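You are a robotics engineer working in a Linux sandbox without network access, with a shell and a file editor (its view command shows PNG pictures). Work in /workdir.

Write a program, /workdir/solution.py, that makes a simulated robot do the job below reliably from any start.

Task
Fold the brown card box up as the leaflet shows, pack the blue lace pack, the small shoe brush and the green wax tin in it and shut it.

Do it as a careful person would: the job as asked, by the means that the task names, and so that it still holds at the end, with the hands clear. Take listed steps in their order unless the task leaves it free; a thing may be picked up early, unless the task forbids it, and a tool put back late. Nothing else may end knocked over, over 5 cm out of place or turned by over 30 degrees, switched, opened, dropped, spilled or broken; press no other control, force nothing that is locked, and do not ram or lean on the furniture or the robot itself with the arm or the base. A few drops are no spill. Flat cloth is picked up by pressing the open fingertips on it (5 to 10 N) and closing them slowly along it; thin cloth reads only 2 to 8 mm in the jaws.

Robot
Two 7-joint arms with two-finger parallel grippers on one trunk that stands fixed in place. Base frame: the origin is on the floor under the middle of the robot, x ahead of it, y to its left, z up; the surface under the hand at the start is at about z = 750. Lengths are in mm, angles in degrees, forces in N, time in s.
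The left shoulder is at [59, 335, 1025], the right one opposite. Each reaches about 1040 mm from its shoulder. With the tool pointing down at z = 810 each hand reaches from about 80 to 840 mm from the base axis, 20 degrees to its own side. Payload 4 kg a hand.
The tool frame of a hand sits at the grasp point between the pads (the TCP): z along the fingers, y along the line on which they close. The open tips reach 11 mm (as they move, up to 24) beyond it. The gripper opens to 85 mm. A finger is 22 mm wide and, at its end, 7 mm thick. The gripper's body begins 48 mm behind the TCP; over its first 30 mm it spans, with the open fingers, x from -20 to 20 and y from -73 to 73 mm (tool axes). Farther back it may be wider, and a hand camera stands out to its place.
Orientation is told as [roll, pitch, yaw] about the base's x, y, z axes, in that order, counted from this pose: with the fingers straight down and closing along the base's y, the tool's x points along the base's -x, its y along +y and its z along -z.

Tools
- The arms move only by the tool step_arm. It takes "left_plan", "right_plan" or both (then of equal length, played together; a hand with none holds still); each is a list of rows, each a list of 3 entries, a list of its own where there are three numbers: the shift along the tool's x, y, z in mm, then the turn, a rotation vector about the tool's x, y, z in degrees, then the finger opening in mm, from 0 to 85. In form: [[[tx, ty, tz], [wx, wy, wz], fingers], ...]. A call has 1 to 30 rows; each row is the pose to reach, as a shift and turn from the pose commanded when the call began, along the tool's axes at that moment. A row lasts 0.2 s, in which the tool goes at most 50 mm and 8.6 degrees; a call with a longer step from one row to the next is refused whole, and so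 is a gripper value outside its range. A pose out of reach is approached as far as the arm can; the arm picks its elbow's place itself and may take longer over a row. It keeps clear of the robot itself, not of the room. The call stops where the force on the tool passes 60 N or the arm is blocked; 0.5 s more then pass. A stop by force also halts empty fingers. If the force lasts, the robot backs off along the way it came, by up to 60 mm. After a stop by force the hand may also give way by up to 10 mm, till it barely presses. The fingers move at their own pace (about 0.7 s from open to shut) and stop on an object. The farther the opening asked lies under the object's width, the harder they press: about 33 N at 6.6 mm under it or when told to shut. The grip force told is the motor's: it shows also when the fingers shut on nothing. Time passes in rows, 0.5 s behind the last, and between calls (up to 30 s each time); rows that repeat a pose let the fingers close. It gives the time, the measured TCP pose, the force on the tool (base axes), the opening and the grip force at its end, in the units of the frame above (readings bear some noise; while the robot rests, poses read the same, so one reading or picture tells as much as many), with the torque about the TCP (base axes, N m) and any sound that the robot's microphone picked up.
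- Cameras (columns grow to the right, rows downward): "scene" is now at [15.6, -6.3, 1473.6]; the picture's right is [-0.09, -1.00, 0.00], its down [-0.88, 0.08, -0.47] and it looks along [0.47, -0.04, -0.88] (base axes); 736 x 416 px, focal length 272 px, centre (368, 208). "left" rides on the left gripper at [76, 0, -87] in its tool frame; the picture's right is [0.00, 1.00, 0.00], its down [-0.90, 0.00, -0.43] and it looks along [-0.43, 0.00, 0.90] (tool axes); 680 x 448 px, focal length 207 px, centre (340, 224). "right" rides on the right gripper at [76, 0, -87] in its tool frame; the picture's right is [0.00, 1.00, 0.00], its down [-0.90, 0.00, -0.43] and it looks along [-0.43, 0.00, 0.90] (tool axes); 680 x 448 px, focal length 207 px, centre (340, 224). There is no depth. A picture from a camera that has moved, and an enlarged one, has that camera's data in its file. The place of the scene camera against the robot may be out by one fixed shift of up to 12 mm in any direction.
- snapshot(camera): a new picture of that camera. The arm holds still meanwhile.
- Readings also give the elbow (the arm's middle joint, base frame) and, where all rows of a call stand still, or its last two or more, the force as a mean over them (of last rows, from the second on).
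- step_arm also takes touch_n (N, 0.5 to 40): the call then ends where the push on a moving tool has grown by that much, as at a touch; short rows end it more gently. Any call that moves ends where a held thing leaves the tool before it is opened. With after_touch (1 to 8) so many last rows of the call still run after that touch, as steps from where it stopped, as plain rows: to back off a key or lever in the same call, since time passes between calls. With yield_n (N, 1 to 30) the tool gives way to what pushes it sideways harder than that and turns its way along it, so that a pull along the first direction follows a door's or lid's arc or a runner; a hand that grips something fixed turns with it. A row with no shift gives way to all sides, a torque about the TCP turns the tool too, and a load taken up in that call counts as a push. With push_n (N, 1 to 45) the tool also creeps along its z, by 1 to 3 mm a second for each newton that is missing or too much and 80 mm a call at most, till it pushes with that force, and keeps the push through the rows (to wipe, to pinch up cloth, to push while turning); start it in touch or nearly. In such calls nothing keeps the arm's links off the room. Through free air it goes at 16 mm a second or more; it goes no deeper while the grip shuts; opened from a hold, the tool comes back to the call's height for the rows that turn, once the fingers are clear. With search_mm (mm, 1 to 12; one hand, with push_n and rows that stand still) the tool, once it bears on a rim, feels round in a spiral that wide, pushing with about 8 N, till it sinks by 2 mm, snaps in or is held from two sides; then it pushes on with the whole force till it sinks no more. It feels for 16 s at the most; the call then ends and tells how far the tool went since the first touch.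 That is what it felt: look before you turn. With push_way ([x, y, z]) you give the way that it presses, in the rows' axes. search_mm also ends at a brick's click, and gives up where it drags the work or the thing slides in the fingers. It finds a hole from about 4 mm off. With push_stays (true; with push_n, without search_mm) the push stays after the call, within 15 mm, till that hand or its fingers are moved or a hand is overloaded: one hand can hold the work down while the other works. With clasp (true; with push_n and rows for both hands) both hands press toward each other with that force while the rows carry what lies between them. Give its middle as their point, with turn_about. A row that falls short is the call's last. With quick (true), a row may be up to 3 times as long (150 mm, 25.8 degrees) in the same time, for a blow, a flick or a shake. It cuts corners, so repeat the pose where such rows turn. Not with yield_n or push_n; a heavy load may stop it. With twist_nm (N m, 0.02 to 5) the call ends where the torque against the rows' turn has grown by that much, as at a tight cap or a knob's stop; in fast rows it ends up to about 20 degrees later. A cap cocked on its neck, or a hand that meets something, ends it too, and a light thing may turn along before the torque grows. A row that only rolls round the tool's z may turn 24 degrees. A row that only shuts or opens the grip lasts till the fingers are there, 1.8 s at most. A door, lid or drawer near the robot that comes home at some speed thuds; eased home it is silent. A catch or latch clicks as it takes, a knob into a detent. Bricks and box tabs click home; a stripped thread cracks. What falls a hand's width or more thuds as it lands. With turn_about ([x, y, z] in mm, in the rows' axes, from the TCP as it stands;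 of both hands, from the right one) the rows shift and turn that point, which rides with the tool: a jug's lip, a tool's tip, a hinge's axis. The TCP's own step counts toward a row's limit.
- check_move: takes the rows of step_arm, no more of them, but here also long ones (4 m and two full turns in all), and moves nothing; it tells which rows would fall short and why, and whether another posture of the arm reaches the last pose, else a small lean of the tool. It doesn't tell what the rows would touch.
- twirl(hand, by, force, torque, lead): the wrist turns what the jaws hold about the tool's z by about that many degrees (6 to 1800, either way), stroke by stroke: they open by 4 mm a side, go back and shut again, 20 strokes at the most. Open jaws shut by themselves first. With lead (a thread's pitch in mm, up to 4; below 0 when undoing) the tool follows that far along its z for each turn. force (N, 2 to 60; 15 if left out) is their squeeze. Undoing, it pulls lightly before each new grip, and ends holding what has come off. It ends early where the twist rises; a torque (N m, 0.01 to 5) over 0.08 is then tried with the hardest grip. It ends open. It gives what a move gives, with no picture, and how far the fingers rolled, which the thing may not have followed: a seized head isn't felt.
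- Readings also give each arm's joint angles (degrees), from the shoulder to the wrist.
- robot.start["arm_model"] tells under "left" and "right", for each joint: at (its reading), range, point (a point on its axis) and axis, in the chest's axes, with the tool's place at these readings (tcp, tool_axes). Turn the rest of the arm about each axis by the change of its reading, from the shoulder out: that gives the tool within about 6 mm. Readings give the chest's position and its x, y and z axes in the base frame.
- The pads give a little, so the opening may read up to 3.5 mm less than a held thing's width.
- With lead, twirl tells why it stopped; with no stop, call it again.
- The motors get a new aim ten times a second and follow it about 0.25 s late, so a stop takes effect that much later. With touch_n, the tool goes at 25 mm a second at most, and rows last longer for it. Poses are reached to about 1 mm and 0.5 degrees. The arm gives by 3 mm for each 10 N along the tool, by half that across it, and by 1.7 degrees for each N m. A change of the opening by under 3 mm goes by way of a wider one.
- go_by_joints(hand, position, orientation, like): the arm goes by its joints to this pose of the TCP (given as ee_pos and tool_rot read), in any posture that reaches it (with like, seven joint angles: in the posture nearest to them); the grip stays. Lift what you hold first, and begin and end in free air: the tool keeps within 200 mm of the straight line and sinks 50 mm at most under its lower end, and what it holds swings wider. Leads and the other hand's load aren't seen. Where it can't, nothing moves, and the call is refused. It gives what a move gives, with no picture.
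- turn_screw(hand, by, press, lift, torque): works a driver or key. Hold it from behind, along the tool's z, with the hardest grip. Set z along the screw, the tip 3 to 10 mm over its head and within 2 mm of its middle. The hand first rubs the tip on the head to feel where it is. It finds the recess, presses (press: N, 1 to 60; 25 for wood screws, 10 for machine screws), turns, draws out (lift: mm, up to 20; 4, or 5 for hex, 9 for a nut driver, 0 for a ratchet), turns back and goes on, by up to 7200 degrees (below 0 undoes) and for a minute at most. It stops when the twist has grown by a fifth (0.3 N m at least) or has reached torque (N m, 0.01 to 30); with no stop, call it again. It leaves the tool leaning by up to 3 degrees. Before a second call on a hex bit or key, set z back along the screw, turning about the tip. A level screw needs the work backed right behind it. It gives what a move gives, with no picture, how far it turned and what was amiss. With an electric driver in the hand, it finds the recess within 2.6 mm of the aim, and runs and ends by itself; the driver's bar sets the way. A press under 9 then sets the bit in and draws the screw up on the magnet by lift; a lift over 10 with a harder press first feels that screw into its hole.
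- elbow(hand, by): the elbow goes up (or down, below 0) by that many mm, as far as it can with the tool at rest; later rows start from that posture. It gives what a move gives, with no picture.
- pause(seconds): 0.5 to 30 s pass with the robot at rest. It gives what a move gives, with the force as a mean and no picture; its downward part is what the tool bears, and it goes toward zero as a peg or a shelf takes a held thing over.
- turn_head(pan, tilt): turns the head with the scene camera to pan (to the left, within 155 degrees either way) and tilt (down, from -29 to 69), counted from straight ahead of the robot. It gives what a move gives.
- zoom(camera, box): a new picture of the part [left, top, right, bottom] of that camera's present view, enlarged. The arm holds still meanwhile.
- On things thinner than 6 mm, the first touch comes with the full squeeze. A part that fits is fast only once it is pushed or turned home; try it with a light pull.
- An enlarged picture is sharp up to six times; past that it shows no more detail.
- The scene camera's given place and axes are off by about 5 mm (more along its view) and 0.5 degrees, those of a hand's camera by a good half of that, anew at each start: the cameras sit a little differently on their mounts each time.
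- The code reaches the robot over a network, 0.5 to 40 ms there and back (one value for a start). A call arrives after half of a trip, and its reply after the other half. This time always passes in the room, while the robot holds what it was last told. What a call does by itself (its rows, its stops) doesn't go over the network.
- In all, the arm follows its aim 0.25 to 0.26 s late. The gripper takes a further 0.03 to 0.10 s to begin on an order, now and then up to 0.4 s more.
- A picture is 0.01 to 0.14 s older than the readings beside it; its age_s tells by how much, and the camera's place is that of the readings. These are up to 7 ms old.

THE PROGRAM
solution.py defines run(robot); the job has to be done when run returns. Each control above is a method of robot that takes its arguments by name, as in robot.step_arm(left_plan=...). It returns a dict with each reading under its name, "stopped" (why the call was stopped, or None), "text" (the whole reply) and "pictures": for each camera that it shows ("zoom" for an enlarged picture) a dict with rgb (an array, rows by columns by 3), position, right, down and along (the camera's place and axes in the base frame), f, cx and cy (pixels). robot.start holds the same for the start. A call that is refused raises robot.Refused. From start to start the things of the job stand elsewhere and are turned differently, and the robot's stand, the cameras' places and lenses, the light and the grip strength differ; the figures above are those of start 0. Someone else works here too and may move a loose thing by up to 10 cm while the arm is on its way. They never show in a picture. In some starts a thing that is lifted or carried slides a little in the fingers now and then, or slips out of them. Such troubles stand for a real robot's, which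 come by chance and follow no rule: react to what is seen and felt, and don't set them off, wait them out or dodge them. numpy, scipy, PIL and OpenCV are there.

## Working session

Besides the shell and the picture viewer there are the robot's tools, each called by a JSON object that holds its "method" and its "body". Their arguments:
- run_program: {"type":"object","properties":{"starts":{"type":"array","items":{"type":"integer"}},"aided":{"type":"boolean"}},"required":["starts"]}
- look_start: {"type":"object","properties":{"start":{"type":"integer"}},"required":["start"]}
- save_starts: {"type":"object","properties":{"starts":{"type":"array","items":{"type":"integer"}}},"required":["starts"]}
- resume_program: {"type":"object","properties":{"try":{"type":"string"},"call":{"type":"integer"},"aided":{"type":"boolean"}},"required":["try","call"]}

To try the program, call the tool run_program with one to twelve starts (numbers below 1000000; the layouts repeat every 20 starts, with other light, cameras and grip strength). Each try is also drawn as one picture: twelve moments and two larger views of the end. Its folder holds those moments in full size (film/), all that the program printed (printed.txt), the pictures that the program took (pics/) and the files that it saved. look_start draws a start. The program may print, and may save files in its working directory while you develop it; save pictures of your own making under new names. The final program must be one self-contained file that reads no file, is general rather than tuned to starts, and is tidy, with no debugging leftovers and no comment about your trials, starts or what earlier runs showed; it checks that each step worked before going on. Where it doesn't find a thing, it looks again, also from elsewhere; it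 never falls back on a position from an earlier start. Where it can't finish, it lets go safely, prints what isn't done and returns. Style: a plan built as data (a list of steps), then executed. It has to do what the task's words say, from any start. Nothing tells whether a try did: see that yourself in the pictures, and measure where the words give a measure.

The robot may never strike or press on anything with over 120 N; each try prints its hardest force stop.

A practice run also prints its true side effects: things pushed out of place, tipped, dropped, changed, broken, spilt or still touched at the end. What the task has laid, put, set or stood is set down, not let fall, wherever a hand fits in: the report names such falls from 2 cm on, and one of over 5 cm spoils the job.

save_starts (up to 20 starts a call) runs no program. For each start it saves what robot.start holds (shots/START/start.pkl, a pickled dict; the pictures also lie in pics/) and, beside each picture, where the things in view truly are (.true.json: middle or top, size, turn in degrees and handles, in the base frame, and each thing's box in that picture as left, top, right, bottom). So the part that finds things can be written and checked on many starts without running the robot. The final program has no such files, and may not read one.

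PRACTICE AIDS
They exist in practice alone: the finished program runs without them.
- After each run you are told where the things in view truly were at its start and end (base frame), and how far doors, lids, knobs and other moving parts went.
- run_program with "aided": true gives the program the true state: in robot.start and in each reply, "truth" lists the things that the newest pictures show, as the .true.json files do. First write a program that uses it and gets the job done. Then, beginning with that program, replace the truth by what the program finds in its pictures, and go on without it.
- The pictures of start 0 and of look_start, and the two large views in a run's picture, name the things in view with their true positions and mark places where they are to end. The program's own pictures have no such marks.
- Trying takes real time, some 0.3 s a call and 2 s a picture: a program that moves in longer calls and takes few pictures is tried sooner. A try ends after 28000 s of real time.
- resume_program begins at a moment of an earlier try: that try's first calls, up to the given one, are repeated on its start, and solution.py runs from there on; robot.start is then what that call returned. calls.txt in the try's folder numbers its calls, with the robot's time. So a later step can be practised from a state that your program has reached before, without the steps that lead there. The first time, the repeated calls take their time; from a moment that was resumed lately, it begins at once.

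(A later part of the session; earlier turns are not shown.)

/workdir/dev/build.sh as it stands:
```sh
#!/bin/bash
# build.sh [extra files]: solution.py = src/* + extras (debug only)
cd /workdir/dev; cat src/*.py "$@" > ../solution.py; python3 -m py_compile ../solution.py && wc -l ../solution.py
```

```bash
cd /workdir/runs; for d in 050_start* 041_start*; do echo $d $(grep -E "bring_lid_over" $d/log.txt | sed -n 3p | cut -c1-90); done; echo; for d in 050_start* 041_start*; do echo $d $(grep -E "press_floor" $d/log.txt | sed -E 's/.*F\[([^]]*)\].*/\1/' | awk 'NR%2==0{printf "%s ", $3}'); done
```

```text
050_start213 #256 bring_lid_over t=484 L[2 66 53] F[-0 2 10] w0.0 e288
050_start218 #276 bring_lid_over t=507 L[0 68 53] F[-3 -2 10] w0.0 e300
050_start227 #280 bring_lid_over t=503 L[0 68 53] F[-2 1 11] w0.0 e297
050_start228 #292 bring_lid_over t=512 L[0 67 53] F[-2 4 12] w0.1 e284
050_start230 #257 bring_lid_over t=475 L[0 68 53] F[-1 -1 8] w0.0 e299
050_start231 #259 bring_lid_over t=481 L[0 68 53] F[-2 2 12] w0.0 e306
041_start175 #267 bring_lid_over t=486 L[1 68 53] F[-2 2 10] w0.1 e293
041_start176 #252 bring_lid_over t=467 L[1 69 53] F[-1 0 8] w0.2 e298
041_start177 #257 bring_lid_over t=464 L[-2 68 53] F[0 1 10] w0.0 e297
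041_start178 #269 bring_lid_over t=489 L[-0 69 53] F[-1 -0 10] w0.1 e280
041_start179 #279 bring_lid_over t=527 L[-1 69 53] F[0 1 10] w0.0 e297
041_start180 #252 bring_lid_over t=450 L[0 67 53] F[-2 1 9] w0.0 e298
041_start184 #256 bring_lid_over t=462 L[1 68 53] F[-4 1 10] w0.0 e305
041_start186 #256 bring_lid_over t=466 L[-0 67 53] F[-1 1 11] w0.1 e299
041_start188 #276 bring_lid_over t=517 L[1 69 54] F[0 1 9] w0.1 e325
041_start190 #273 bring_lid_over t=496 L[0 66 53] F[-0 0 11] w0.1 e297
041_start191 #257 bring_lid_over t=466 L[-1 67 53] F[-2 0 11] w0.0 e299
041_start193 #253 bring_lid_over t=459 L[0 69 53] F[-1 2 12] w0.0 e298

050_start213 18 19 14
050_start218 26 20 18
050_start227 24 29 14
050_start228 24 25 15
050_start230 24 24 15
050_start231 25 26 18
041_start175 22 22 17
041_start176 19 24 14
041_start177 24 21 14
041_start178 24 19 16
041_start179 25 23 20
041_start180 19 27 15
041_start184 25 26 16
041_start186 20 24 18
041_start188 21 23 18
041_start190 38 22 21
041_start191 24 24 18
041_start193 18 26 18
```

```bash
cd /workdir/dev; ./build.sh; cp ../solution.py final_051.py; md5sum ../solution.py; python3 -m pyflakes ../solution.py 2>&1 | head; awk 'length>100' ../solution.py | wc -l; grep -nE "open\(|truth|start0|pickle|json|log\(" ../solution.py; diff final_044.py ../solution.py | grep -c '^[<>]'
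```

```text
1867 ../solution.py
87d6a250fad967eeb23fa2e7d439c0f5  ../solution.py
python3.13: No module named pyflakes
0
196:        redness, yellowness = np.log(red / green), np.log(green / blue)
202:        self.light = np.log(green)
32
```

{"method": "run_program", "body": {"starts": [232,233,234,235,236,237,238,239,240,241,242,248]}}

```text
start 232: the program ran to its end; ended at 510 s after 275 calls; force stops 0; side effects: none; picture: runs/051_start232/film.png
truly, at the start (base frame, mm): brown card box middle [523.0, -67.0, 751.0], turned -172.0 degrees; blue lace pack middle [353.0, 296.0, 759.0], turned 119.0 degrees; brown card box inside top [523.0, -69.0, 753.0], turned -172.0 degrees; small shoe brush middle [410.0, 142.0, 760.0], turned -7.0 degrees; green wax tin middle [518.0, 276.0, 760.0], turned 62.0 degrees; brown card box right side middle [413.0, -84.0, 751.0], turned to 0.0 degrees (shut 90.0, open 0.0); brown card box right back ear middle [428.0, -183.0, 751.0], turned to 0.0 degrees (shut 90.0, open 0.0); brown card box back wall middle [537.0, -167.0, 751.0], turned to -0.0 degrees (shut 90.0, open 0.0); brown card box right front ear middle [398.0, 18.0, 751.0], turned to -0.0 degrees (shut 90.0, open 0.0); brown card box front wall middle [508.0, 32.0, 751.0], turned to -0.0 degrees (shut 90.0, open 0.0); brown card box wall top middle [504.0, 59.0, 751.0], turned to -0.0 degrees (shut 90.0, open 0.0); brown card box right lid wing middle [453.0, -279.0, 751.0], turned to 0.0 degrees (shut 90.0, open 0.0); brown card box left side middle [632.0, -51.0, 751.0], turned to 0.0 degrees (shut 90.0, open 0.0); brown card box inner wall middle [500.0, 86.0, 751.0], turned to 0.0 degrees (shut 90.0, open 0.0); brown card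 box lid middle [551.0, -261.0, 751.0], turned to 0.0 degrees (shut 90.0, open 0.0); brown card box left back ear middle [647.0, -150.0, 751.0], turned to 0.0 degrees (shut 90.0, open 0.0)
truly, at the end (base frame, mm): brown card box middle [429.0, -76.0, 751.0], turned -179.0 degrees; blue lace pack middle [396.0, -55.0, 762.0], turned -179.0 degrees; small shoe brush middle [399.0, -114.0, 763.0], turned 1.0 degrees; green wax tin middle [472.0, -80.0, 763.0], turned 64.0 degrees; brown card box wall top middle [428.0, -2.0, 800.0], turned to 87.5 degrees (shut 90.0, open 0.0); brown card box front wall middle [428.0, 1.0, 776.0], turned to 89.4 degrees (shut 90.0, open 0.0); brown card box lid flap middle [428.0, -10.0, 779.0], turned to 86.9 degrees (shut 90.0, open 0.0); brown card box inner wall middle [428.0, -6.0, 776.0], turned to 91.6 degrees (shut 90.0, open 0.0); brown card box right front ear middle [370.0, -3.0, 776.0], turned to 89.6 degrees (shut 90.0, open 0.0); brown card box lid middle [429.0, -83.0, 799.0], turned to 92.8 degrees (shut 90.0, open 0.0); brown card box left lid wing middle [509.0, -78.0, 781.0], turned to 95.0 degrees (shut 90.0, open 0.0); brown card box right lid wing middle [348.0, -81.0, 781.0], turned to 92.8 degrees (shut 90.0, open 0.0); brown card box left side middle [516.0, -74.0, 776.0], turned to 89.2 degrees (shut 90.0, open 0.0); brown card box right side middle [342.0, -77.0, 776.0], turned to 89.7 degrees (shut 90.0, open 0.0); brown card box back wall middle [431.0, -153.0, 776.0], turned to 87.4 degrees (shut 90.0, open 0.0); brown card box right back ear middle [371.0, -150.0, 776.0], turned to 89.6 degrees (shut 90.0, open 0.0)
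truly, parts that move: brown card box right side turns from 90 (shut) to 0 (open) degrees: 0 at the start, 0 to 153.6 on the way, 89.7 at the end; brown card box right back ear turns from 90 (shut) to 0 (open) degrees: 0 at the start, -54.7 to 161.4 on the way, 89.6 at the end; brown card box back wall turns from 90 (shut) to 0 (open) degrees: -0 at the start, -0.6 to 90.6 on the way, 87.4 at the end; brown card box right front ear turns from 90 (shut) to 0 (open) degrees: -0 at the start, -54.8 to 158.4 on the way, 89.6 at the end; brown card box front wall turns from 90 (shut) to 0 (open) degrees: -0 at the start, -0 to 90.8 on the way, 89.4 at the end; brown card box wall top turns from 90 (shut) to 0 (open) degrees: -0 at the start, -0 to 96.7 on the way, 87.5 at the end; brown card box right lid wing turns from 90 (shut) to 0 (open) degrees: 0 at the start, 0 to 172 on the way, 92.8 at the end; brown card box left side turns from 90 (shut) to 0 (open) degrees: 0 at the start, 0 to 146.1 on the way, 89.2 at the end
Trying to pack the blue lace pack: the left hand lost its hold.
The box is folded, packed and shut.

start 233: the program ran to its end; ended at 491 s after 271 calls; force stops 0; side effects: none; picture: runs/051_start233/film.png
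truly, at the start (base frame, mm): brown card box middle [457.0, -134.0, 751.0], turned 134.0 degrees; blue lace pack middle [392.0, 86.0, 759.0], turned -172.0 degrees; brown card box inside top [455.0, -135.0, 753.0], turned 134.0 degrees; small shoe brush middle [427.0, 232.0, 760.0], turned -120.0 degrees; green wax tin middle [520.0, 91.0, 760.0], turned -97.0 degrees; brown card box back wall middle [385.0, -205.0, 751.0], turned to 0.0 degrees (shut 90.0, open 0.0); brown card box right front ear middle [452.0, 17.0, 751.0], turned to -0.0 degrees (shut 90.0, open 0.0); brown card box left back ear middle [462.0, -283.0, 751.0], turned to 0.0 degrees (shut 90.0, open 0.0); brown card box left side middle [534.0, -213.0, 751.0], turned to 0.0 degrees (shut 90.0, open 0.0); brown card box right back ear middle [308.0, -125.0, 751.0], turned to 0.0 degrees (shut 90.0, open 0.0); brown card box right side middle [379.0, -55.0, 751.0], turned to -0.0 degrees (shut 90.0, open 0.0); brown card box lid middle [316.0, -271.0, 751.0], turned to 0.0 degrees (shut 90.0, open 0.0); brown card box front wall middle [529.0, -64.0, 751.0], turned to -0.0 degrees (shut 90.0, open 0.0); brown card box left lid wing middle [385.0, -345.0, 751.0], turned to 0.0 degrees (shut 90.0, open 0.0); brown card box right lid wing middle [244.0, -202.0, 751.0], turned to 0.0 degrees (shut 90.0, open 0.0); brown card box wall top middle [548.0, -44.0, 751.0], turned to 0.0 degrees (shut 90.0, open 0.0)
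truly, at the end (base frame, mm): brown card box middle [432.0, -69.0, 751.0], turned -180.0 degrees; blue lace pack middle [404.0, -43.0, 762.0], turned -179.0 degrees; brown card box inside top [432.0, -71.0, 753.0], turned -180.0 degrees; small shoe brush middle [402.0, -103.0, 763.0], turned -180.0 degrees; green wax tin middle [475.0, -71.0, 763.0], turned -77.0 degrees; brown card box wall top middle [431.0, 4.0, 800.0], turned to 83.9 degrees (shut 90.0, open 0.0); brown card box front wall middle [431.0, 8.0, 776.0], turned to 89.4 degrees (shut 90.0, open 0.0); brown card box lid flap middle [431.0, -4.0, 782.0], turned to 87.6 degrees (shut 90.0, open 0.0); brown card box inner wall middle [431.0, 1.0, 777.0], turned to 95.2 degrees (shut 90.0, open 0.0); brown card box lid middle [432.0, -76.0, 800.0], turned to 91.9 degrees (shut 90.0, open 0.0); brown card box right lid wing middle [351.0, -74.0, 782.0], turned to 92.8 degrees (shut 90.0, open 0.0); brown card box left side middle [519.0, -69.0, 776.0], turned to 89.1 degrees (shut 90.0, open 0.0); brown card box right side middle [345.0, -70.0, 776.0], turned to 90.1 degrees (shut 90.0, open 0.0); brown card box back wall middle [432.0, -147.0, 776.0], turned to 87.3 degrees (shut 90.0, open 0.0); brown card box left back ear middle [492.0, -142.0, 776.0], turned to 89.4 degrees (shut 90.0, open 0.0); brown card box right back ear middle [373.0, -143.0, 775.0], turned to 89.4 degrees (shut 90.0, open 0.0)
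truly, parts that move: brown card box back wall turns from 90 (shut) to 0 (open) degrees: 0 at the start, -0.4 to 90.6 on the way, 87.3 at the end; brown card box right front ear turns from 90 (shut) to 0 (open) degrees: -0 at the start, -55.7 to 153.8 on the way, 89.6 at the end; brown card box left back ear turns from 90 (shut) to 0 (open) degrees: 0 at the start, -30.3 to 161.3 on the way, 89.4 at the end; brown card box left side turns from 90 (shut) to 0 (open) degrees: 0 at the start, 0 to 147.4 on the way, 89.1 at the end; brown card box right back ear turns from 90 (shut) to 0 (open) degrees: 0 at the start, -55.6 to 161.6 on the way, 89.4 at the end; brown card box right side turns from 90 (shut) to 0 (open) degrees: -0 at the start, -0 to 153.9 on the way, 90.1 at the end; brown card box lid turns from 90 (shut) to 0 (open) degrees: 0 at the start, -0.3 to 91.9 on the way, 91.9 at the end; brown card box front wall turns from 90 (shut) to 0 (open) degrees: -0 at the start, -0 to 90.6 on the way, 89.4 at the end
The box is folded, packed and shut.

start 234: the program ran to its end; ended at 502 s after 281 calls; force stops 0; side effects: none; picture: runs/051_start234/film.png
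truly, at the start (base frame, mm): brown card box middle [423.0, -54.0, 751.0], turned -166.0 degrees; blue lace pack middle [461.0, 252.0, 759.0], turned 20.0 degrees; brown card box inside top [423.0, -56.0, 753.0], turned -166.0 degrees; small shoe brush middle [485.0, 340.0, 760.0], turned 137.0 degrees; green wax tin middle [588.0, 132.0, 760.0], turned 80.0 degrees; brown card box back wall middle [448.0, -152.0, 751.0], turned to -0.0 degrees (shut 90.0, open 0.0); brown card box left side middle [530.0, -27.0, 751.0], turned to 0.0 degrees (shut 90.0, open 0.0); brown card box left back ear middle [555.0, -124.0, 751.0], turned to 0.0 degrees (shut 90.0, open 0.0); brown card box right side middle [316.0, -82.0, 751.0], turned to 0.0 degrees (shut 90.0, open 0.0); brown card box right back ear middle [341.0, -179.0, 751.0], turned to 0.0 degrees (shut 90.0, open 0.0); brown card box front wall middle [398.0, 43.0, 751.0], turned to -0.0 degrees (shut 90.0, open 0.0); brown card box lid middle [471.0, -245.0, 751.0], turned to 0.0 degrees (shut 90.0, open 0.0); brown card box wall top middle [391.0, 70.0, 751.0], turned to -0.0 degrees (shut 90.0, open 0.0); brown card box left front ear middle [504.0, 72.0, 751.0], turned to -0.0 degrees (shut 90.0, open 0.0); brown card box left lid wing middle [569.0, -223.0, 751.0], turned to 0.0 degrees (shut 90.0, open 0.0); brown card box inner wall middle [384.0, 96.0, 751.0], turned to 0.0 degrees (shut 90.0, open 0.0)
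truly, at the end (base frame, mm): brown card box middle [430.0, -67.0, 751.0], turned 180.0 degrees; blue lace pack middle [397.0, -40.0, 762.0], turned 0.0 degrees; brown card box inside top [430.0, -69.0, 753.0], turned 180.0 degrees; small shoe brush middle [396.0, -99.0, 763.0], turned 179.0 degrees; green wax tin middle [471.0, -70.0, 763.0], turned 80.0 degrees; brown card box wall top middle [430.0, 6.0, 800.0], turned to 85.7 degrees (shut 90.0, open 0.0); brown card box front wall middle [430.0, 9.0, 776.0], turned to 89.4 degrees (shut 90.0, open 0.0); brown card box lid flap middle [430.0, -2.0, 780.0], turned to 87.2 degrees (shut 90.0, open 0.0); brown card box inner wall middle [430.0, 2.0, 776.0], turned to 93.4 degrees (shut 90.0, open 0.0); brown card box lid middle [430.0, -75.0, 800.0], turned to 92.4 degrees (shut 90.0, open 0.0); brown card box right lid wing middle [349.0, -71.0, 782.0], turned to 93.1 degrees (shut 90.0, open 0.0); brown card box left lid wing middle [510.0, -72.0, 782.0], turned to 94.2 degrees (shut 90.0, open 0.0); brown card box right side middle [343.0, -67.0, 776.0], turned to 89.8 degrees (shut 90.0, open 0.0); brown card box left side middle [517.0, -68.0, 776.0], turned to 89.2 degrees (shut 90.0, open 0.0); brown card box back wall middle [429.0, -145.0, 776.0], turned to 87.4 degrees (shut 90.0, open 0.0); brown card box left back ear middle [489.0, -141.0, 776.0], turned to 89.5 degrees (shut 90.0, open 0.0)
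truly, parts that move: brown card box back wall turns from 90 (shut) to 0 (open) degrees: -0 at the start, -0.4 to 90.6 on the way, 87.4 at the end; brown card box left side turns from 90 (shut) to 0 (open) degrees: 0 at the start, 0 to 149.8 on the way, 89.2 at the end; brown card box left back ear turns from 90 (shut) to 0 (open) degrees: 0 at the start, -40.5 to 159.4 on the way, 89.5 at the end; brown card box right side turns from 90 (shut) to 0 (open) degrees: 0 at the start, 0 to 153.6 on the way, 89.8 at the end; brown card box right back ear turns from 90 (shut) to 0 (open) degrees: 0 at the start, -54.8 to 162.6 on the way, 89.4 at the end; brown card box front wall turns from 90 (shut) to 0 (open) degrees: -0 at the start, -0 to 90.7 on the way, 89.4 at the end; brown card box lid turns from 90 (shut) to 0 (open) degrees: 0 at the start, -0.3 to 92.4 on the way, 92.4 at the end; brown card box wall top turns from 90 (shut) to 0 (open) degrees: -0 at the start, -0 to 96.8 on the way, 85.7 at the end
The box is folded, packed and shut.

start 235: the program ran to its end; ended at 493 s after 267 calls; force stops 0; side effects: none; picture: runs/051_start235/film.png
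truly, at the start (base frame, mm): brown card box middle [425.0, -105.0, 751.0], turned 155.0 degrees; blue lace pack middle [421.0, 231.0, 759.0], turned -81.0 degrees; brown card box inside top [425.0, -107.0, 753.0], turned 155.0 degrees; small shoe brush middle [489.0, 144.0, 760.0], turned 90.0 degrees; green wax tin middle [605.0, 139.0, 760.0], turned 0.0 degrees; brown card box left side middle [525.0, -153.0, 751.0], turned to 0.0 degrees (shut 90.0, open 0.0); brown card box left back ear middle [482.0, -243.0, 751.0], turned to 0.0 degrees (shut 90.0, open 0.0); brown card box left front ear middle [569.0, -61.0, 751.0], turned to -0.0 degrees (shut 90.0, open 0.0); brown card box inner wall middle [492.0, 35.0, 751.0], turned to 0.0 degrees (shut 90.0, open 0.0); brown card box back wall middle [382.0, -196.0, 751.0], turned to 0.0 degrees (shut 90.0, open 0.0); brown card box front wall middle [469.0, -14.0, 751.0], turned to -0.0 degrees (shut 90.0, open 0.0); leaflet middle [773.0, -177.0, 883.0], turned -79.0 degrees; brown card box wall top middle [480.0, 10.0, 751.0], turned to 0.0 degrees (shut 90.0, open 0.0); brown card box right front ear middle [370.0, 35.0, 751.0], turned to -0.0 degrees (shut 90.0, open 0.0); brown card box left lid wing middle [430.0, -328.0, 751.0], turned to 0.0 degrees (shut 90.0, open 0.0); brown card box right side middle [325.0, -58.0, 751.0], turned to -0.0 degrees (shut 90.0, open 0.0)
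truly, at the end (base frame, mm): brown card box middle [433.0, -66.0, 751.0], turned -180.0 degrees; green wax tin middle [478.0, -71.0, 763.0], turned 0.0 degrees; brown card box wall top middle [433.0, 7.0, 800.0], turned to 88.2 degrees (shut 90.0, open 0.0); brown card box lid flap middle [433.0, -1.0, 783.0], turned to 87.9 degrees (shut 90.0, open 0.0); brown card box front wall middle [433.0, 10.0, 776.0], turned to 89.4 degrees (shut 90.0, open 0.0); brown card box inner wall middle [433.0, 3.0, 776.0], turned to 90.9 degrees (shut 90.0, open 0.0); brown card box lid middle [433.0, -74.0, 801.0], turned to 91.6 degrees (shut 90.0, open 0.0); brown card box right lid wing middle [352.0, -70.0, 783.0], turned to 94.2 degrees (shut 90.0, open 0.0); brown card box left lid wing middle [514.0, -70.0, 783.0], turned to 94.0 degrees (shut 90.0, open 0.0); brown card box right side middle [346.0, -66.0, 776.0], turned to 89.6 degrees (shut 90.0, open 0.0); brown card box left side middle [520.0, -66.0, 776.0], turned to 89.1 degrees (shut 90.0, open 0.0); brown card box back wall middle [433.0, -144.0, 776.0], turned to 87.3 degrees (shut 90.0, open 0.0); brown card box left back ear middle [493.0, -140.0, 776.0], turned to 89.4 degrees (shut 90.0, open 0.0); brass lace tip middle [348.0, -685.0, 753.0], turned -90.0 degrees; leaflet middle [773.0, -177.0, 883.0], turned -79.0 degrees
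truly, parts that move: brown card box left side turns from 90 (shut) to 0 (open) degrees: 0 at the start, 0 to 146.9 on the way, 89.1 at the end; brown card box left back ear turns from 90 (shut) to 0 (open) degrees: 0 at the start, -28.5 to 161.5 on the way, 89.4 at the end; brown card box left front ear turns from 90 (shut) to 0 (open) degrees: -0 at the start, -28.6 to 152.8 on the way, 89.6 at the end; brown card box inner wall turns from 90 (shut) to 0 (open) degrees: 0 at the start, -0.1 to 100.7 on the way, 90.9 at the end; brown card box back wall turns from 90 (shut) to 0 (open) degrees: 0 at the start, -0.7 to 90.6 on the way, 87.3 at the end; brown card box front wall turns from 90 (shut) to 0 (open) degrees: -0 at the start, -0 to 90.7 on the way, 89.4 at the end; brown card box wall top turns from 90 (shut) to 0 (open) degrees: 0 at the start, -0.1 to 96 on the way, 88.2 at the end; brown card box right front ear turns from 90 (shut) to 0 (open) degrees: -0 at the start, -51.4 to 155.1 on the way, 89.6 at the end
The box is folded, packed and shut.

start 236: the program ran to its end; ended at 519 s after 275 calls; force stops 0; side effects: none; picture: runs/051_start236/film.png
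truly, at the start (base frame, mm): brown card box middle [436.0, -103.0, 751.0], turned 150.0 degrees; blue lace pack middle [352.0, 171.0, 759.0], turned -145.0 degrees; brown card box inside top [435.0, -104.0, 753.0], turned 150.0 degrees; small shoe brush middle [557.0, 254.0, 760.0], turned -159.0 degrees; green wax tin middle [468.0, 154.0, 760.0], turned 162.0 degrees; brown card box left side middle [532.0, -159.0, 751.0], turned to 0.0 degrees (shut 90.0, open 0.0); brown card box left front ear middle [583.0, -70.0, 751.0], turned to -0.0 degrees (shut 90.0, open 0.0); brown card box front wall middle [487.0, -16.0, 751.0], turned to -0.0 degrees (shut 90.0, open 0.0); brown card box left back ear middle [481.0, -245.0, 751.0], turned to 0.0 degrees (shut 90.0, open 0.0); brown card box wall top middle [501.0, 8.0, 751.0], turned to 0.0 degrees (shut 90.0, open 0.0); leaflet middle [762.0, -209.0, 883.0], turned -85.0 degrees; brown card box back wall middle [385.0, -190.0, 751.0], turned to 0.0 degrees (shut 90.0, open 0.0); brown card box inner wall middle [515.0, 31.0, 751.0], turned to 0.0 degrees (shut 90.0, open 0.0); brown card box right side middle [341.0, -47.0, 751.0], turned to -0.0 degrees (shut 90.0, open 0.0); brown card box right front ear middle [393.0, 41.0, 751.0], turned to -0.0 degrees (shut 90.0, open 0.0); brown card box left lid wing middle [422.0, -326.0, 751.0], turned to 0.0 degrees (shut 90.0, open 0.0)
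truly, at the end (base frame, mm): brown card box middle [427.0, -68.0, 751.0], turned 179.0 degrees; blue lace pack middle [397.0, -45.0, 762.0], turned 180.0 degrees; brown card box inside top [427.0, -70.0, 753.0], turned 179.0 degrees; small shoe brush middle [399.0, -103.0, 763.0], turned 179.0 degrees; green wax tin middle [471.0, -76.0, 763.0], turned 162.0 degrees; brown card box wall top middle [428.0, 5.0, 800.0], turned to 86.4 degrees (shut 90.0, open 0.0); brown card box front wall middle [428.0, 8.0, 776.0], turned to 89.4 degrees (shut 90.0, open 0.0); brown card box lid flap middle [428.0, -3.0, 779.0], turned to 86.8 degrees (shut 90.0, open 0.0); brown card box inner wall middle [428.0, 1.0, 776.0], turned to 92.7 degrees (shut 90.0, open 0.0); brown card box right front ear middle [371.0, 6.0, 776.0], turned to 89.6 degrees (shut 90.0, open 0.0); brown card box lid middle [427.0, -75.0, 799.0], turned to 92.8 degrees (shut 90.0, open 0.0); brown card box right lid wing middle [346.0, -72.0, 781.0], turned to 92.3 degrees (shut 90.0, open 0.0); brown card box right side middle [341.0, -67.0, 776.0], turned to 89.6 degrees (shut 90.0, open 0.0); brown card box left lid wing middle [508.0, -73.0, 781.0], turned to 93.2 degrees (shut 90.0, open 0.0); brown card box left side middle [514.0, -69.0, 776.0], turned to 89.5 degrees (shut 90.0, open 0.0); brown card box back wall middle [427.0, -146.0, 776.0], turned to 87.4 degrees (shut 90.0, open 0.0)
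truly, parts that move: brown card box left side turns from 90 (shut) to 0 (open) degrees: 0 at the start, 0 to 149.5 on the way, 89.5 at the end; brown card box left front ear turns from 90 (shut) to 0 (open) degrees: -0 at the start, -39.4 to 151.7 on the way, 89.6 at the end; brown card box front wall turns from 90 (shut) to 0 (open) degrees: -0 at the start, -0 to 90.6 on the way, 89.4 at the end; brown card box left back ear turns from 90 (shut) to 0 (open) degrees: 0 at the start, -39.3 to 159.9 on the way, 89.4 at the end; brown card box wall top turns from 90 (shut) to 0 (open) degrees: 0 at the start, 0 to 97.5 on the way, 86.4 at the end; brown card box back wall turns from 90 (shut) to 0 (open) degrees: 0 at the start, -0.8 to 90.6 on the way, 87.4 at the end; brown card box inner wall turns from 90 (shut) to 0 (open) degrees: 0 at the start, 0 to 110.9 on the way, 92.7 at the end; brown card box right side turns from 90 (shut) to 0 (open) degrees: -0 at the start, -0 to 153.2 on the way, 89.6 at the end
The box is folded, packed and shut.

start 237: the program ran to its end; ended at 524 s after 292 calls; force stops 0; side effects: none; picture: runs/051_start237/film.png
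truly, at the start (base frame, mm): brown card box middle [443.0, -96.0, 751.0], turned 157.0 degrees; blue lace pack middle [425.0, 358.0, 759.0], turned -126.0 degrees; brown card box inside top [442.0, -97.0, 753.0], turned 157.0 degrees; small shoe brush middle [385.0, 160.0, 760.0], turned -179.0 degrees; green wax tin middle [581.0, 169.0, 760.0], turned 143.0 degrees; brown card box left side middle [545.0, -138.0, 751.0], turned to 0.0 degrees (shut 90.0, open 0.0); leaflet middle [716.0, -145.0, 883.0], turned -100.0 degrees; brown card box left back ear middle [506.0, -231.0, 751.0], turned to 0.0 degrees (shut 90.0, open 0.0); brown card box left front ear middle [585.0, -44.0, 751.0], turned to -0.0 degrees (shut 90.0, open 0.0); brown card box back wall middle [404.0, -188.0, 751.0], turned to -0.0 degrees (shut 90.0, open 0.0); brown card box front wall middle [482.0, -3.0, 751.0], turned to -0.0 degrees (shut 90.0, open 0.0); brown card box wall top middle [493.0, 23.0, 751.0], turned to -0.0 degrees (shut 90.0, open 0.0); brown card box inner wall middle [503.0, 47.0, 751.0], turned to 0.0 degrees (shut 90.0, open 0.0); brown card box left lid wing middle [458.0, -318.0, 751.0], turned to 0.0 degrees (shut 90.0, open 0.0); brown card box right side middle [341.0, -53.0, 751.0], turned to -0.0 degrees (shut 90.0, open 0.0); brown card box lid middle [367.0, -277.0, 751.0], turned to 0.0 degrees (shut 90.0, open 0.0)
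truly, at the end (base frame, mm): brown card box middle [433.0, -70.0, 751.0], turned -180.0 degrees; blue lace pack middle [396.0, -48.0, 762.0], turned 180.0 degrees; brown card box inside top [433.0, -72.0, 753.0], turned -180.0 degrees; small shoe brush middle [400.0, -105.0, 763.0], turned -180.0 degrees; green wax tin middle [471.0, -75.0, 763.0], turned 143.0 degrees; brown card box wall top middle [432.0, 4.0, 800.0], turned to 87.0 degrees (shut 90.0, open 0.0); brown card box front wall middle [432.0, 7.0, 776.0], turned to 89.4 degrees (shut 90.0, open 0.0); brown card box lid flap middle [432.0, -5.0, 780.0], turned to 87.1 degrees (shut 90.0, open 0.0); brown card box inner wall middle [432.0, 0.0, 776.0], turned to 92.2 degrees (shut 90.0, open 0.0); brown card box right front ear middle [375.0, 3.0, 775.0], turned to 89.6 degrees (shut 90.0, open 0.0); brown card box lid middle [433.0, -77.0, 800.0], turned to 92.4 degrees (shut 90.0, open 0.0); brown card box right lid wing middle [351.0, -74.0, 781.0], turned to 92.8 degrees (shut 90.0, open 0.0); brown card box left lid wing middle [513.0, -74.0, 781.0], turned to 94.0 degrees (shut 90.0, open 0.0); brown card box right side middle [346.0, -70.0, 776.0], turned to 90.1 degrees (shut 90.0, open 0.0); brown card box left side middle [519.0, -70.0, 776.0], turned to 89.2 degrees (shut 90.0, open 0.0); brown card box back wall middle [433.0, -148.0, 776.0], turned to 87.4 degrees (shut 90.0, open 0.0)
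truly, parts that move: brown card box left side turns from 90 (shut) to 0 (open) degrees: 0 at the start, 0 to 146.8 on the way, 89.2 at the end; brown card box left back ear turns from 90 (shut) to 0 (open) degrees: 0 at the start, -27.9 to 160.2 on the way, 89.4 at the end; brown card box left front ear turns from 90 (shut) to 0 (open) degrees: -0 at the start, -27.9 to 154.6 on the way, 89.6 at the end; brown card box back wall turns from 90 (shut) to 0 (open) degrees: -0 at the start, -0.9 to 90.6 on the way, 87.4 at the end; brown card box front wall turns from 90 (shut) to 0 (open) degrees: -0 at the start, -0 to 90.6 on the way, 89.4 at the end; brown card box wall top turns from 90 (shut) to 0 (open) degrees: -0 at the start, -0 to 97.2 on the way, 87 at the end; brown card box inner wall turns from 90 (shut) to 0 (open) degrees: 0 at the start, 0 to 109.9 on the way, 92.2 at the end; brown card box left lid wing turns from 90 (shut) to 0 (open) degrees: 0 at the start, 0 to 172 on the way, 94 at the end
Trying to pack the blue lace pack: the fingers met something on the way down to the blue lace pack.
Trying to pack the blue lace pack: not in place in the box: blue lace pack.
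The box is folded, packed and shut.

start 238: the program ran to its end; ended at 505 s after 272 calls; force stops 0; side effects: none; picture: runs/051_start238/film.png
truly, at the start (base frame, mm): brown card box middle [424.0, -24.0, 751.0], turned 157.0 degrees; blue lace pack middle [472.0, 258.0, 759.0], turned -44.0 degrees; brown card box inside top [424.0, -26.0, 753.0], turned 157.0 degrees; small shoe brush middle [329.0, 232.0, 760.0], turned 139.0 degrees; green wax tin middle [624.0, 202.0, 760.0], turned -164.0 degrees; brown card box back wall middle [386.0, -117.0, 751.0], turned to 0.0 degrees (shut 90.0, open 0.0); brown card box right side middle [322.0, 18.0, 751.0], turned to -0.0 degrees (shut 90.0, open 0.0); brown card box right back ear middle [284.0, -74.0, 751.0], turned to 0.0 degrees (shut 90.0, open 0.0); brown card box front wall middle [463.0, 69.0, 751.0], turned to -0.0 degrees (shut 90.0, open 0.0); brown card box left side middle [527.0, -67.0, 751.0], turned to 0.0 degrees (shut 90.0, open 0.0); brown card box right front ear middle [362.0, 113.0, 751.0], turned to -0.0 degrees (shut 90.0, open 0.0); brown card box left back ear middle [488.0, -159.0, 751.0], turned to 0.0 degrees (shut 90.0, open 0.0); brown card box lid middle [349.0, -205.0, 751.0], turned to 0.0 degrees (shut 90.0, open 0.0); brown card box wall top middle [474.0, 94.0, 751.0], turned to 0.0 degrees (shut 90.0, open 0.0); brown card box right lid wing middle [255.0, -170.0, 751.0], turned to 0.0 degrees (shut 90.0, open 0.0); brown card box inner wall middle [484.0, 119.0, 751.0], turned to 0.0 degrees (shut 90.0, open 0.0)
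truly, at the end (base frame, mm): brown card box middle [432.0, -72.0, 751.0], turned 180.0 degrees; small shoe brush middle [402.0, -108.0, 763.0], turned 180.0 degrees; green wax tin middle [477.0, -78.0, 763.0], turned -164.0 degrees; brown card box wall top middle [433.0, 2.0, 800.0], turned to 87.8 degrees (shut 90.0, open 0.0); brown card box lid flap middle [433.0, -6.0, 782.0], turned to 87.7 degrees (shut 90.0, open 0.0); brown card box front wall middle [433.0, 5.0, 776.0], turned to 89.4 degrees (shut 90.0, open 0.0); brown card box inner wall middle [433.0, -2.0, 776.0], turned to 91.3 degrees (shut 90.0, open 0.0); brown card box right front ear middle [375.0, 2.0, 776.0], turned to 89.6 degrees (shut 90.0, open 0.0); brown card box lid middle [432.0, -79.0, 801.0], turned to 91.8 degrees (shut 90.0, open 0.0); brown card box left lid wing middle [513.0, -76.0, 782.0], turned to 94.4 degrees (shut 90.0, open 0.0); brown card box right lid wing middle [352.0, -75.0, 782.0], turned to 94.2 degrees (shut 90.0, open 0.0); brown card box right side middle [346.0, -72.0, 776.0], turned to 90.0 degrees (shut 90.0, open 0.0); brown card box left side middle [519.0, -72.0, 776.0], turned to 89.2 degrees (shut 90.0, open 0.0); brown card box back wall middle [432.0, -149.0, 776.0], turned to 87.3 degrees (shut 90.0, open 0.0); brown card box left back ear middle [492.0, -145.0, 776.0], turned to 89.4 degrees (shut 90.0, open 0.0); brown card box right back ear middle [373.0, -145.0, 775.0], turned to 89.4 degrees (shut 90.0, open 0.0)
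truly, parts that move: brown card box back wall turns from 90 (shut) to 0 (open) degrees: 0 at the start, -0.9 to 90.6 on the way, 87.3 at the end; brown card box right side turns from 90 (shut) to 0 (open) degrees: -0 at the start, -0 to 155.1 on the way, 90 at the end; brown card box right back ear turns from 90 (shut) to 0 (open) degrees: 0 at the start, -60.1 to 161.4 on the way, 89.4 at the end; brown card box front wall turns from 90 (shut) to 0 (open) degrees: -0 at the start, -0 to 90.6 on the way, 89.4 at the end; brown card box left side turns from 90 (shut) to 0 (open) degrees: 0 at the start, 0 to 146.7 on the way, 89.2 at the end; brown card box right front ear turns from 90 (shut) to 0 (open) degrees: -0 at the start, -60.2 to 155.8 on the way, 89.6 at the end; brown card box left back ear turns from 90 (shut) to 0 (open) degrees: 0 at the start, -27.9 to 161.1 on the way, 89.4 at the end; brown card box lid turns from 90 (shut) to 0 (open) degrees: 0 at the start, -0.4 to 91.8 on the way, 91.8 at the end
The box is folded, packed and shut.

start 239: the program ran to its end; ended at 517 s after 277 calls; force stops 0; side effects: none; picture: runs/051_start239/film.png
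truly, at the start (base frame, mm): brown card box middle [345.0, 40.0, 751.0], turned -174.0 degrees; blue lace pack middle [588.0, 339.0, 759.0], turned 80.0 degrees; brown card box inside top [345.0, 39.0, 753.0], turned -174.0 degrees; small shoe brush middle [451.0, 329.0, 760.0], turned -86.0 degrees; green wax tin middle [347.0, 337.0, 760.0], turned 41.0 degrees; brown card box left side middle [455.0, 52.0, 751.0], turned to 0.0 degrees (shut 90.0, open 0.0); brown card box front wall middle [334.0, 141.0, 751.0], turned to -0.0 degrees (shut 90.0, open 0.0); brown card box back wall middle [356.0, -60.0, 751.0], turned to -0.0 degrees (shut 90.0, open 0.0); brown card box wall top middle [331.0, 168.0, 751.0], turned to -0.0 degrees (shut 90.0, open 0.0); brown card box left front ear middle [444.0, 154.0, 751.0], turned to -0.0 degrees (shut 90.0, open 0.0); brown card box left back ear middle [466.0, -47.0, 751.0], turned to 0.0 degrees (shut 90.0, open 0.0); brown card box right side middle [235.0, 28.0, 751.0], turned to 0.0 degrees (shut 90.0, open 0.0); brown card box inner wall middle [328.0, 195.0, 751.0], turned to 0.0 degrees (shut 90.0, open 0.0); brown card box right front ear middle [224.0, 130.0, 751.0], turned to -0.0 degrees (shut 90.0, open 0.0); brown card box right back ear middle [246.0, -71.0, 751.0], turned to 0.0 degrees (shut 90.0, open 0.0); brown card box lid middle [366.0, -155.0, 751.0], turned to 0.0 degrees (shut 90.0, open 0.0)
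truly, at the end (base frame, mm): brown card box middle [415.0, -74.0, 751.0], turned 179.0 degrees; green wax tin middle [456.0, -80.0, 763.0], turned 41.0 degrees; brown card box wall top middle [416.0, -1.0, 800.0], turned to 88.7 degrees (shut 90.0, open 0.0); brown card box front wall middle [416.0, 2.0, 776.0], turned to 89.4 degrees (shut 90.0, open 0.0); brown card box lid flap middle [416.0, -9.0, 780.0], turned to 87.1 degrees (shut 90.0, open 0.0); brown card box inner wall middle [416.0, -5.0, 776.0], turned to 90.4 degrees (shut 90.0, open 0.0); brown card box right front ear middle [358.0, 0.0, 776.0], turned to 89.6 degrees (shut 90.0, open 0.0); brown card box lid middle [415.0, -82.0, 800.0], turned to 92.5 degrees (shut 90.0, open 0.0); brown card box right lid wing middle [334.0, -78.0, 781.0], turned to 93.0 degrees (shut 90.0, open 0.0); brown card box left lid wing middle [495.0, -79.0, 781.0], turned to 94.4 degrees (shut 90.0, open 0.0); brown card box right side middle [328.0, -74.0, 776.0], turned to 89.6 degrees (shut 90.0, open 0.0); brown card box left side middle [502.0, -75.0, 776.0], turned to 89.2 degrees (shut 90.0, open 0.0); leaflet middle [666.0, -5.0, 883.0], turned -87.0 degrees; brown card box back wall middle [414.0, -152.0, 776.0], turned to 87.4 degrees (shut 90.0, open 0.0); brass lace tip middle [298.0, -585.0, 753.0], turned -90.0 degrees
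truly, parts that move: brown card box left side turns from 90 (shut) to 0 (open) degrees: 0 at the start, 0 to 146.8 on the way, 89.2 at the end; brown card box front wall turns from 90 (shut) to 0 (open) degrees: -0 at the start, -0 to 90.7 on the way, 89.4 at the end; brown card box back wall turns from 90 (shut) to 0 (open) degrees: -0 at the start, -0.9 to 90.6 on the way, 87.4 at the end; brown card box wall top turns from 90 (shut) to 0 (open) degrees: -0 at the start, -0 to 96.2 on the way, 88.7 at the end; brown card box left front ear turns from 90 (shut) to 0 (open) degrees: -0 at the start, -27.9 to 153.2 on the way, 89.6 at the end; brown card box left back ear turns from 90 (shut) to 0 (open) degrees: 0 at the start, -27.9 to 159.4 on the way, 89.4 at the end; brown card box right side turns from 90 (shut) to 0 (open) degrees: 0 at the start, 0 to 151.9 on the way, 89.6 at the end; brown card box inner wall turns from 90 (shut) to 0 (open) degrees: 0 at the start, 0 to 110.1 on the way, 90.4 at the end
The box is folded, packed and shut.

start 240: the program ran to its end; ended at 487 s after 270 calls; force stops 0; side effects: none; picture: runs/051_start240/film.png
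truly, at the start (base frame, mm): brown card box middle [478.0, -141.0, 751.0], turned 169.0 degrees; blue lace pack middle [572.0, 273.0, 759.0], turned 110.0 degrees; brown card box inside top [478.0, -143.0, 753.0], turned 169.0 degrees; small shoe brush middle [479.0, 139.0, 760.0], turned -42.0 degrees; green wax tin middle [315.0, 201.0, 760.0], turned 30.0 degrees; brown card box right side middle [370.0, -120.0, 751.0], turned to 0.0 degrees (shut 90.0, open 0.0); brown card box back wall middle [460.0, -240.0, 751.0], turned to -0.0 degrees (shut 90.0, open 0.0); brown card box right back ear middle [351.0, -219.0, 751.0], turned to 0.0 degrees (shut 90.0, open 0.0); brown card box front wall middle [497.0, -42.0, 751.0], turned to -0.0 degrees (shut 90.0, open 0.0); brown card box right front ear middle [389.0, -20.0, 751.0], turned to -0.0 degrees (shut 90.0, open 0.0); brown card box wall top middle [502.0, -15.0, 751.0], turned to -0.0 degrees (shut 90.0, open 0.0); brown card box left side middle [587.0, -161.0, 751.0], turned to 0.0 degrees (shut 90.0, open 0.0); brown card box inner wall middle [507.0, 12.0, 751.0], turned to 0.0 degrees (shut 90.0, open 0.0); brown card box left back ear middle [568.0, -260.0, 751.0], turned to 0.0 degrees (shut 90.0, open 0.0); brown card box lid middle [442.0, -334.0, 751.0], turned to 0.0 degrees (shut 90.0, open 0.0); brown card box left front ear middle [606.0, -61.0, 751.0], turned to -0.0 degrees (shut 90.0, open 0.0)
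truly, at the end (base frame, mm): brown card box middle [433.0, -64.0, 751.0], turned 180.0 degrees; blue lace pack middle [405.0, -40.0, 762.0], turned -180.0 degrees; brown card box inside top [433.0, -66.0, 753.0], turned 180.0 degrees; small shoe brush middle [410.0, -96.0, 763.0], turned 0.0 degrees; green wax tin middle [478.0, -69.0, 763.0], turned 30.0 degrees; brown card box wall top middle [433.0, 9.0, 800.0], turned to 88.0 degrees (shut 90.0, open 0.0); brown card box lid flap middle [433.0, 1.0, 783.0], turned to 88.0 degrees (shut 90.0, open 0.0); brown card box front wall middle [433.0, 13.0, 776.0], turned to 89.4 degrees (shut 90.0, open 0.0); brown card box inner wall middle [433.0, 5.0, 776.0], turned to 91.1 degrees (shut 90.0, open 0.0); brown card box lid middle [433.0, -72.0, 801.0], turned to 91.4 degrees (shut 90.0, open 0.0); brown card box right lid wing middle [352.0, -68.0, 783.0], turned to 93.7 degrees (shut 90.0, open 0.0); brown card box left lid wing middle [514.0, -68.0, 783.0], turned to 93.0 degrees (shut 90.0, open 0.0); brown card box right side middle [346.0, -64.0, 776.0], turned to 89.2 degrees (shut 90.0, open 0.0); brown card box left side middle [520.0, -64.0, 776.0], turned to 89.5 degrees (shut 90.0, open 0.0); brown card box back wall middle [433.0, -142.0, 776.0], turned to 87.3 degrees (shut 90.0, open 0.0); leaflet middle [776.0, -51.0, 883.0], turned -100.0 degrees
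truly, parts that move: brown card box right side turns from 90 (shut) to 0 (open) degrees: 0 at the start, 0 to 150.8 on the way, 89.2 at the end; brown card box back wall turns from 90 (shut) to 0 (open) degrees: -0 at the start, -0.3 to 90.6 on the way, 87.3 at the end; brown card box right back ear turns from 90 (shut) to 0 (open) degrees: 0 at the start, -44.3 to 161 on the way, 89.4 at the end; brown card box front wall turns from 90 (shut) to 0 (open) degrees: -0 at the start, -0 to 90.8 on the way, 89.4 at the end; brown card box right front ear turns from 90 (shut) to 0 (open) degrees: -0 at the start, -44.4 to 157.3 on the way, 89.6 at the end; brown card box wall top turns from 90 (shut) to 0 (open) degrees: -0 at the start, -0 to 97 on the way, 88 at the end; brown card box left side turns from 90 (shut) to 0 (open) degrees: 0 at the start, 0 to 148.5 on the way, 89.5 at the end; brown card box inner wall turns from 90 (shut) to 0 (open) degrees: 0 at the start, 0 to 110 on the way, 91.1 at the end
The box is folded, packed and shut.

start 241: the program ran to its end; ended at 514 s after 286 calls; force stops 0; side effects: none; picture: runs/051_start241/film.png
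truly, at the start (base frame, mm): brown card box middle [466.0, -100.0, 751.0], turned 150.0 degrees; blue lace pack middle [318.0, 229.0, 759.0], turned -52.0 degrees; brown card box inside top [466.0, -102.0, 753.0], turned 150.0 degrees; small shoe brush middle [498.0, 230.0, 760.0], turned 121.0 degrees; green wax tin middle [478.0, 127.0, 760.0], turned 99.0 degrees; brown card box left back ear middle [513.0, -242.0, 751.0], turned to 0.0 degrees (shut 90.0, open 0.0); brown card box left side middle [563.0, -155.0, 751.0], turned to 0.0 degrees (shut 90.0, open 0.0); brown card box back wall middle [416.0, -188.0, 751.0], turned to -0.0 degrees (shut 90.0, open 0.0); brown card box left lid wing middle [455.0, -323.0, 751.0], turned to 0.0 degrees (shut 90.0, open 0.0); brown card box left front ear middle [613.0, -66.0, 751.0], turned to -0.0 degrees (shut 90.0, open 0.0); brown card box lid middle [369.0, -270.0, 751.0], turned to 0.0 degrees (shut 90.0, open 0.0); brown card box front wall middle [516.0, -13.0, 751.0], turned to -0.0 degrees (shut 90.0, open 0.0); leaflet middle [739.0, -50.0, 883.0], turned -88.0 degrees; brown card box right back ear middle [321.0, -132.0, 751.0], turned to 0.0 degrees (shut 90.0, open 0.0); brown card box right side middle [370.0, -45.0, 751.0], turned to -0.0 degrees (shut 90.0, open 0.0); brown card box wall top middle [530.0, 11.0, 751.0], turned to -0.0 degrees (shut 90.0, open 0.0)
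truly, at the end (base frame, mm): brown card box middle [434.0, -60.0, 751.0], turned -179.0 degrees; blue lace pack middle [408.0, -37.0, 762.0], turned 1.0 degrees; brown card box inside top [434.0, -61.0, 753.0], turned -179.0 degrees; small shoe brush middle [409.0, -94.0, 763.0], turned -179.0 degrees; green wax tin middle [481.0, -60.0, 763.0], turned 100.0 degrees; brown card box wall top middle [433.0, 14.0, 800.0], turned to 82.4 degrees (shut 90.0, open 0.0); brown card box lid flap middle [433.0, 6.0, 783.0], turned to 87.9 degrees (shut 90.0, open 0.0); brown card box front wall middle [433.0, 17.0, 776.0], turned to 89.4 degrees (shut 90.0, open 0.0); brown card box inner wall middle [433.0, 10.0, 777.0], turned to 96.7 degrees (shut 90.0, open 0.0); brown card box lid middle [434.0, -67.0, 801.0], turned to 91.5 degrees (shut 90.0, open 0.0); brown card box left lid wing middle [515.0, -62.0, 783.0], turned to 94.3 degrees (shut 90.0, open 0.0); brown card box right lid wing middle [353.0, -64.0, 783.0], turned to 93.4 degrees (shut 90.0, open 0.0); brown card box left side middle [521.0, -59.0, 776.0], turned to 89.3 degrees (shut 90.0, open 0.0); brown card box right side middle [347.0, -61.0, 776.0], turned to 90.1 degrees (shut 90.0, open 0.0); brown card box back wall middle [435.0, -137.0, 776.0], turned to 87.3 degrees (shut 90.0, open 0.0); brown card box left back ear middle [495.0, -132.0, 776.0], turned to 89.4 degrees (shut 90.0, open 0.0)
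truly, parts that move: brown card box left back ear turns from 90 (shut) to 0 (open) degrees: 0 at the start, -25.4 to 160.1 on the way, 89.4 at the end; brown card box left side turns from 90 (shut) to 0 (open) degrees: 0 at the start, 0 to 145.3 on the way, 89.3 at the end; brown card box back wall turns from 90 (shut) to 0 (open) degrees: -0 at the start, -0.9 to 90.6 on the way, 87.3 at the end; brown card box left lid wing turns from 90 (shut) to 0 (open) degrees: 0 at the start, -0.1 to 172 on the way, 94.3 at the end; brown card box left front ear turns from 90 (shut) to 0 (open) degrees: -0 at the start, -25.4 to 152 on the way, 89.6 at the end; brown card box lid turns from 90 (shut) to 0 (open) degrees: 0 at the start, -0.4 to 91.5 on the way, 91.5 at the end; brown card box front wall turns from 90 (shut) to 0 (open) degrees: -0 at the start, -0 to 90.6 on the way, 89.4 at the end; brown card box right back ear turns from 90 (shut) to 0 (open) degrees: 0 at the start, -60 to 158.8 on the way, 89.4 at the end
Trying to pack the green wax tin: the left hand lost its hold.
Trying to pack the green wax tin: not in place in the box: green wax tin.
The box is folded, packed and shut.

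start 242: the program ran to its end; ended at 540 s after 305 calls; force stops 0; side effects: none; picture: runs/051_start242/film.png
truly, at the start (base frame, mm): brown card box middle [469.0, -48.0, 751.0], turned -178.0 degrees; blue lace pack middle [302.0, 95.0, 759.0], turned 40.0 degrees; brown card box inside top [470.0, -50.0, 753.0], turned -178.0 degrees; small shoe brush middle [445.0, 271.0, 760.0], turned -145.0 degrees; green wax tin middle [633.0, 155.0, 760.0], turned 45.0 degrees; brown card box back wall middle [473.0, -149.0, 751.0], turned to -0.0 degrees (shut 90.0, open 0.0); brown card box lid middle [477.0, -244.0, 751.0], turned to 0.0 degrees (shut 90.0, open 0.0); brown card box left back ear middle [584.0, -144.0, 751.0], turned to 0.0 degrees (shut 90.0, open 0.0); brown card box left lid wing middle [577.0, -243.0, 751.0], turned to 0.0 degrees (shut 90.0, open 0.0); brown card box left side middle [580.0, -44.0, 751.0], turned to 0.0 degrees (shut 90.0, open 0.0); brown card box right back ear middle [363.0, -152.0, 751.0], turned to 0.0 degrees (shut 90.0, open 0.0); brown card box right lid wing middle [377.0, -251.0, 751.0], turned to 0.0 degrees (shut 90.0, open 0.0); brown card box lid flap middle [481.0, -335.0, 751.0], turned to 0.0 degrees (shut 90.0, open 0.0); leaflet middle [791.0, -177.0, 883.0], turned -92.0 degrees; brown card box right side middle [359.0, -52.0, 751.0], turned to 0.0 degrees (shut 90.0, open 0.0); brown card box inner wall middle [463.0, 107.0, 751.0], turned to 0.0 degrees (shut 90.0, open 0.0)
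truly, at the end (base frame, mm): brown card box middle [432.0, -73.0, 751.0], turned -179.0 degrees; green wax tin middle [473.0, -77.0, 763.0], turned 45.0 degrees; brown card box wall top middle [431.0, 1.0, 800.0], turned to 85.8 degrees (shut 90.0, open 0.0); brown card box front wall middle [431.0, 4.0, 776.0], turned to 89.4 degrees (shut 90.0, open 0.0); brown card box lid flap middle [431.0, -8.0, 780.0], turned to 87.0 degrees (shut 90.0, open 0.0); brown card box inner wall middle [431.0, -3.0, 776.0], turned to 93.3 degrees (shut 90.0, open 0.0); brown card box right front ear middle [373.0, 0.0, 775.0], turned to 89.6 degrees (shut 90.0, open 0.0); brown card box lid middle [432.0, -80.0, 800.0], turned to 92.6 degrees (shut 90.0, open 0.0); brown card box left lid wing middle [514.0, -76.0, 781.0], turned to 88.8 degrees (shut 90.0, open 0.0); brown card box right lid wing middle [351.0, -78.0, 781.0], turned to 93.7 degrees (shut 90.0, open 0.0); brown card box left side middle [518.0, -72.0, 776.0], turned to 89.2 degrees (shut 90.0, open 0.0); brown card box right side middle [345.0, -74.0, 776.0], turned to 90.2 degrees (shut 90.0, open 0.0); brown card box back wall middle [433.0, -151.0, 776.0], turned to 87.3 degrees (shut 90.0, open 0.0); brown card box left back ear middle [492.0, -146.0, 776.0], turned to 89.4 degrees (shut 90.0, open 0.0); brown card box right back ear middle [373.0, -147.0, 775.0], turned to 89.4 degrees (shut 90.0, open 0.0); leaflet middle [791.0, -177.0, 883.0], turned -92.0 degrees
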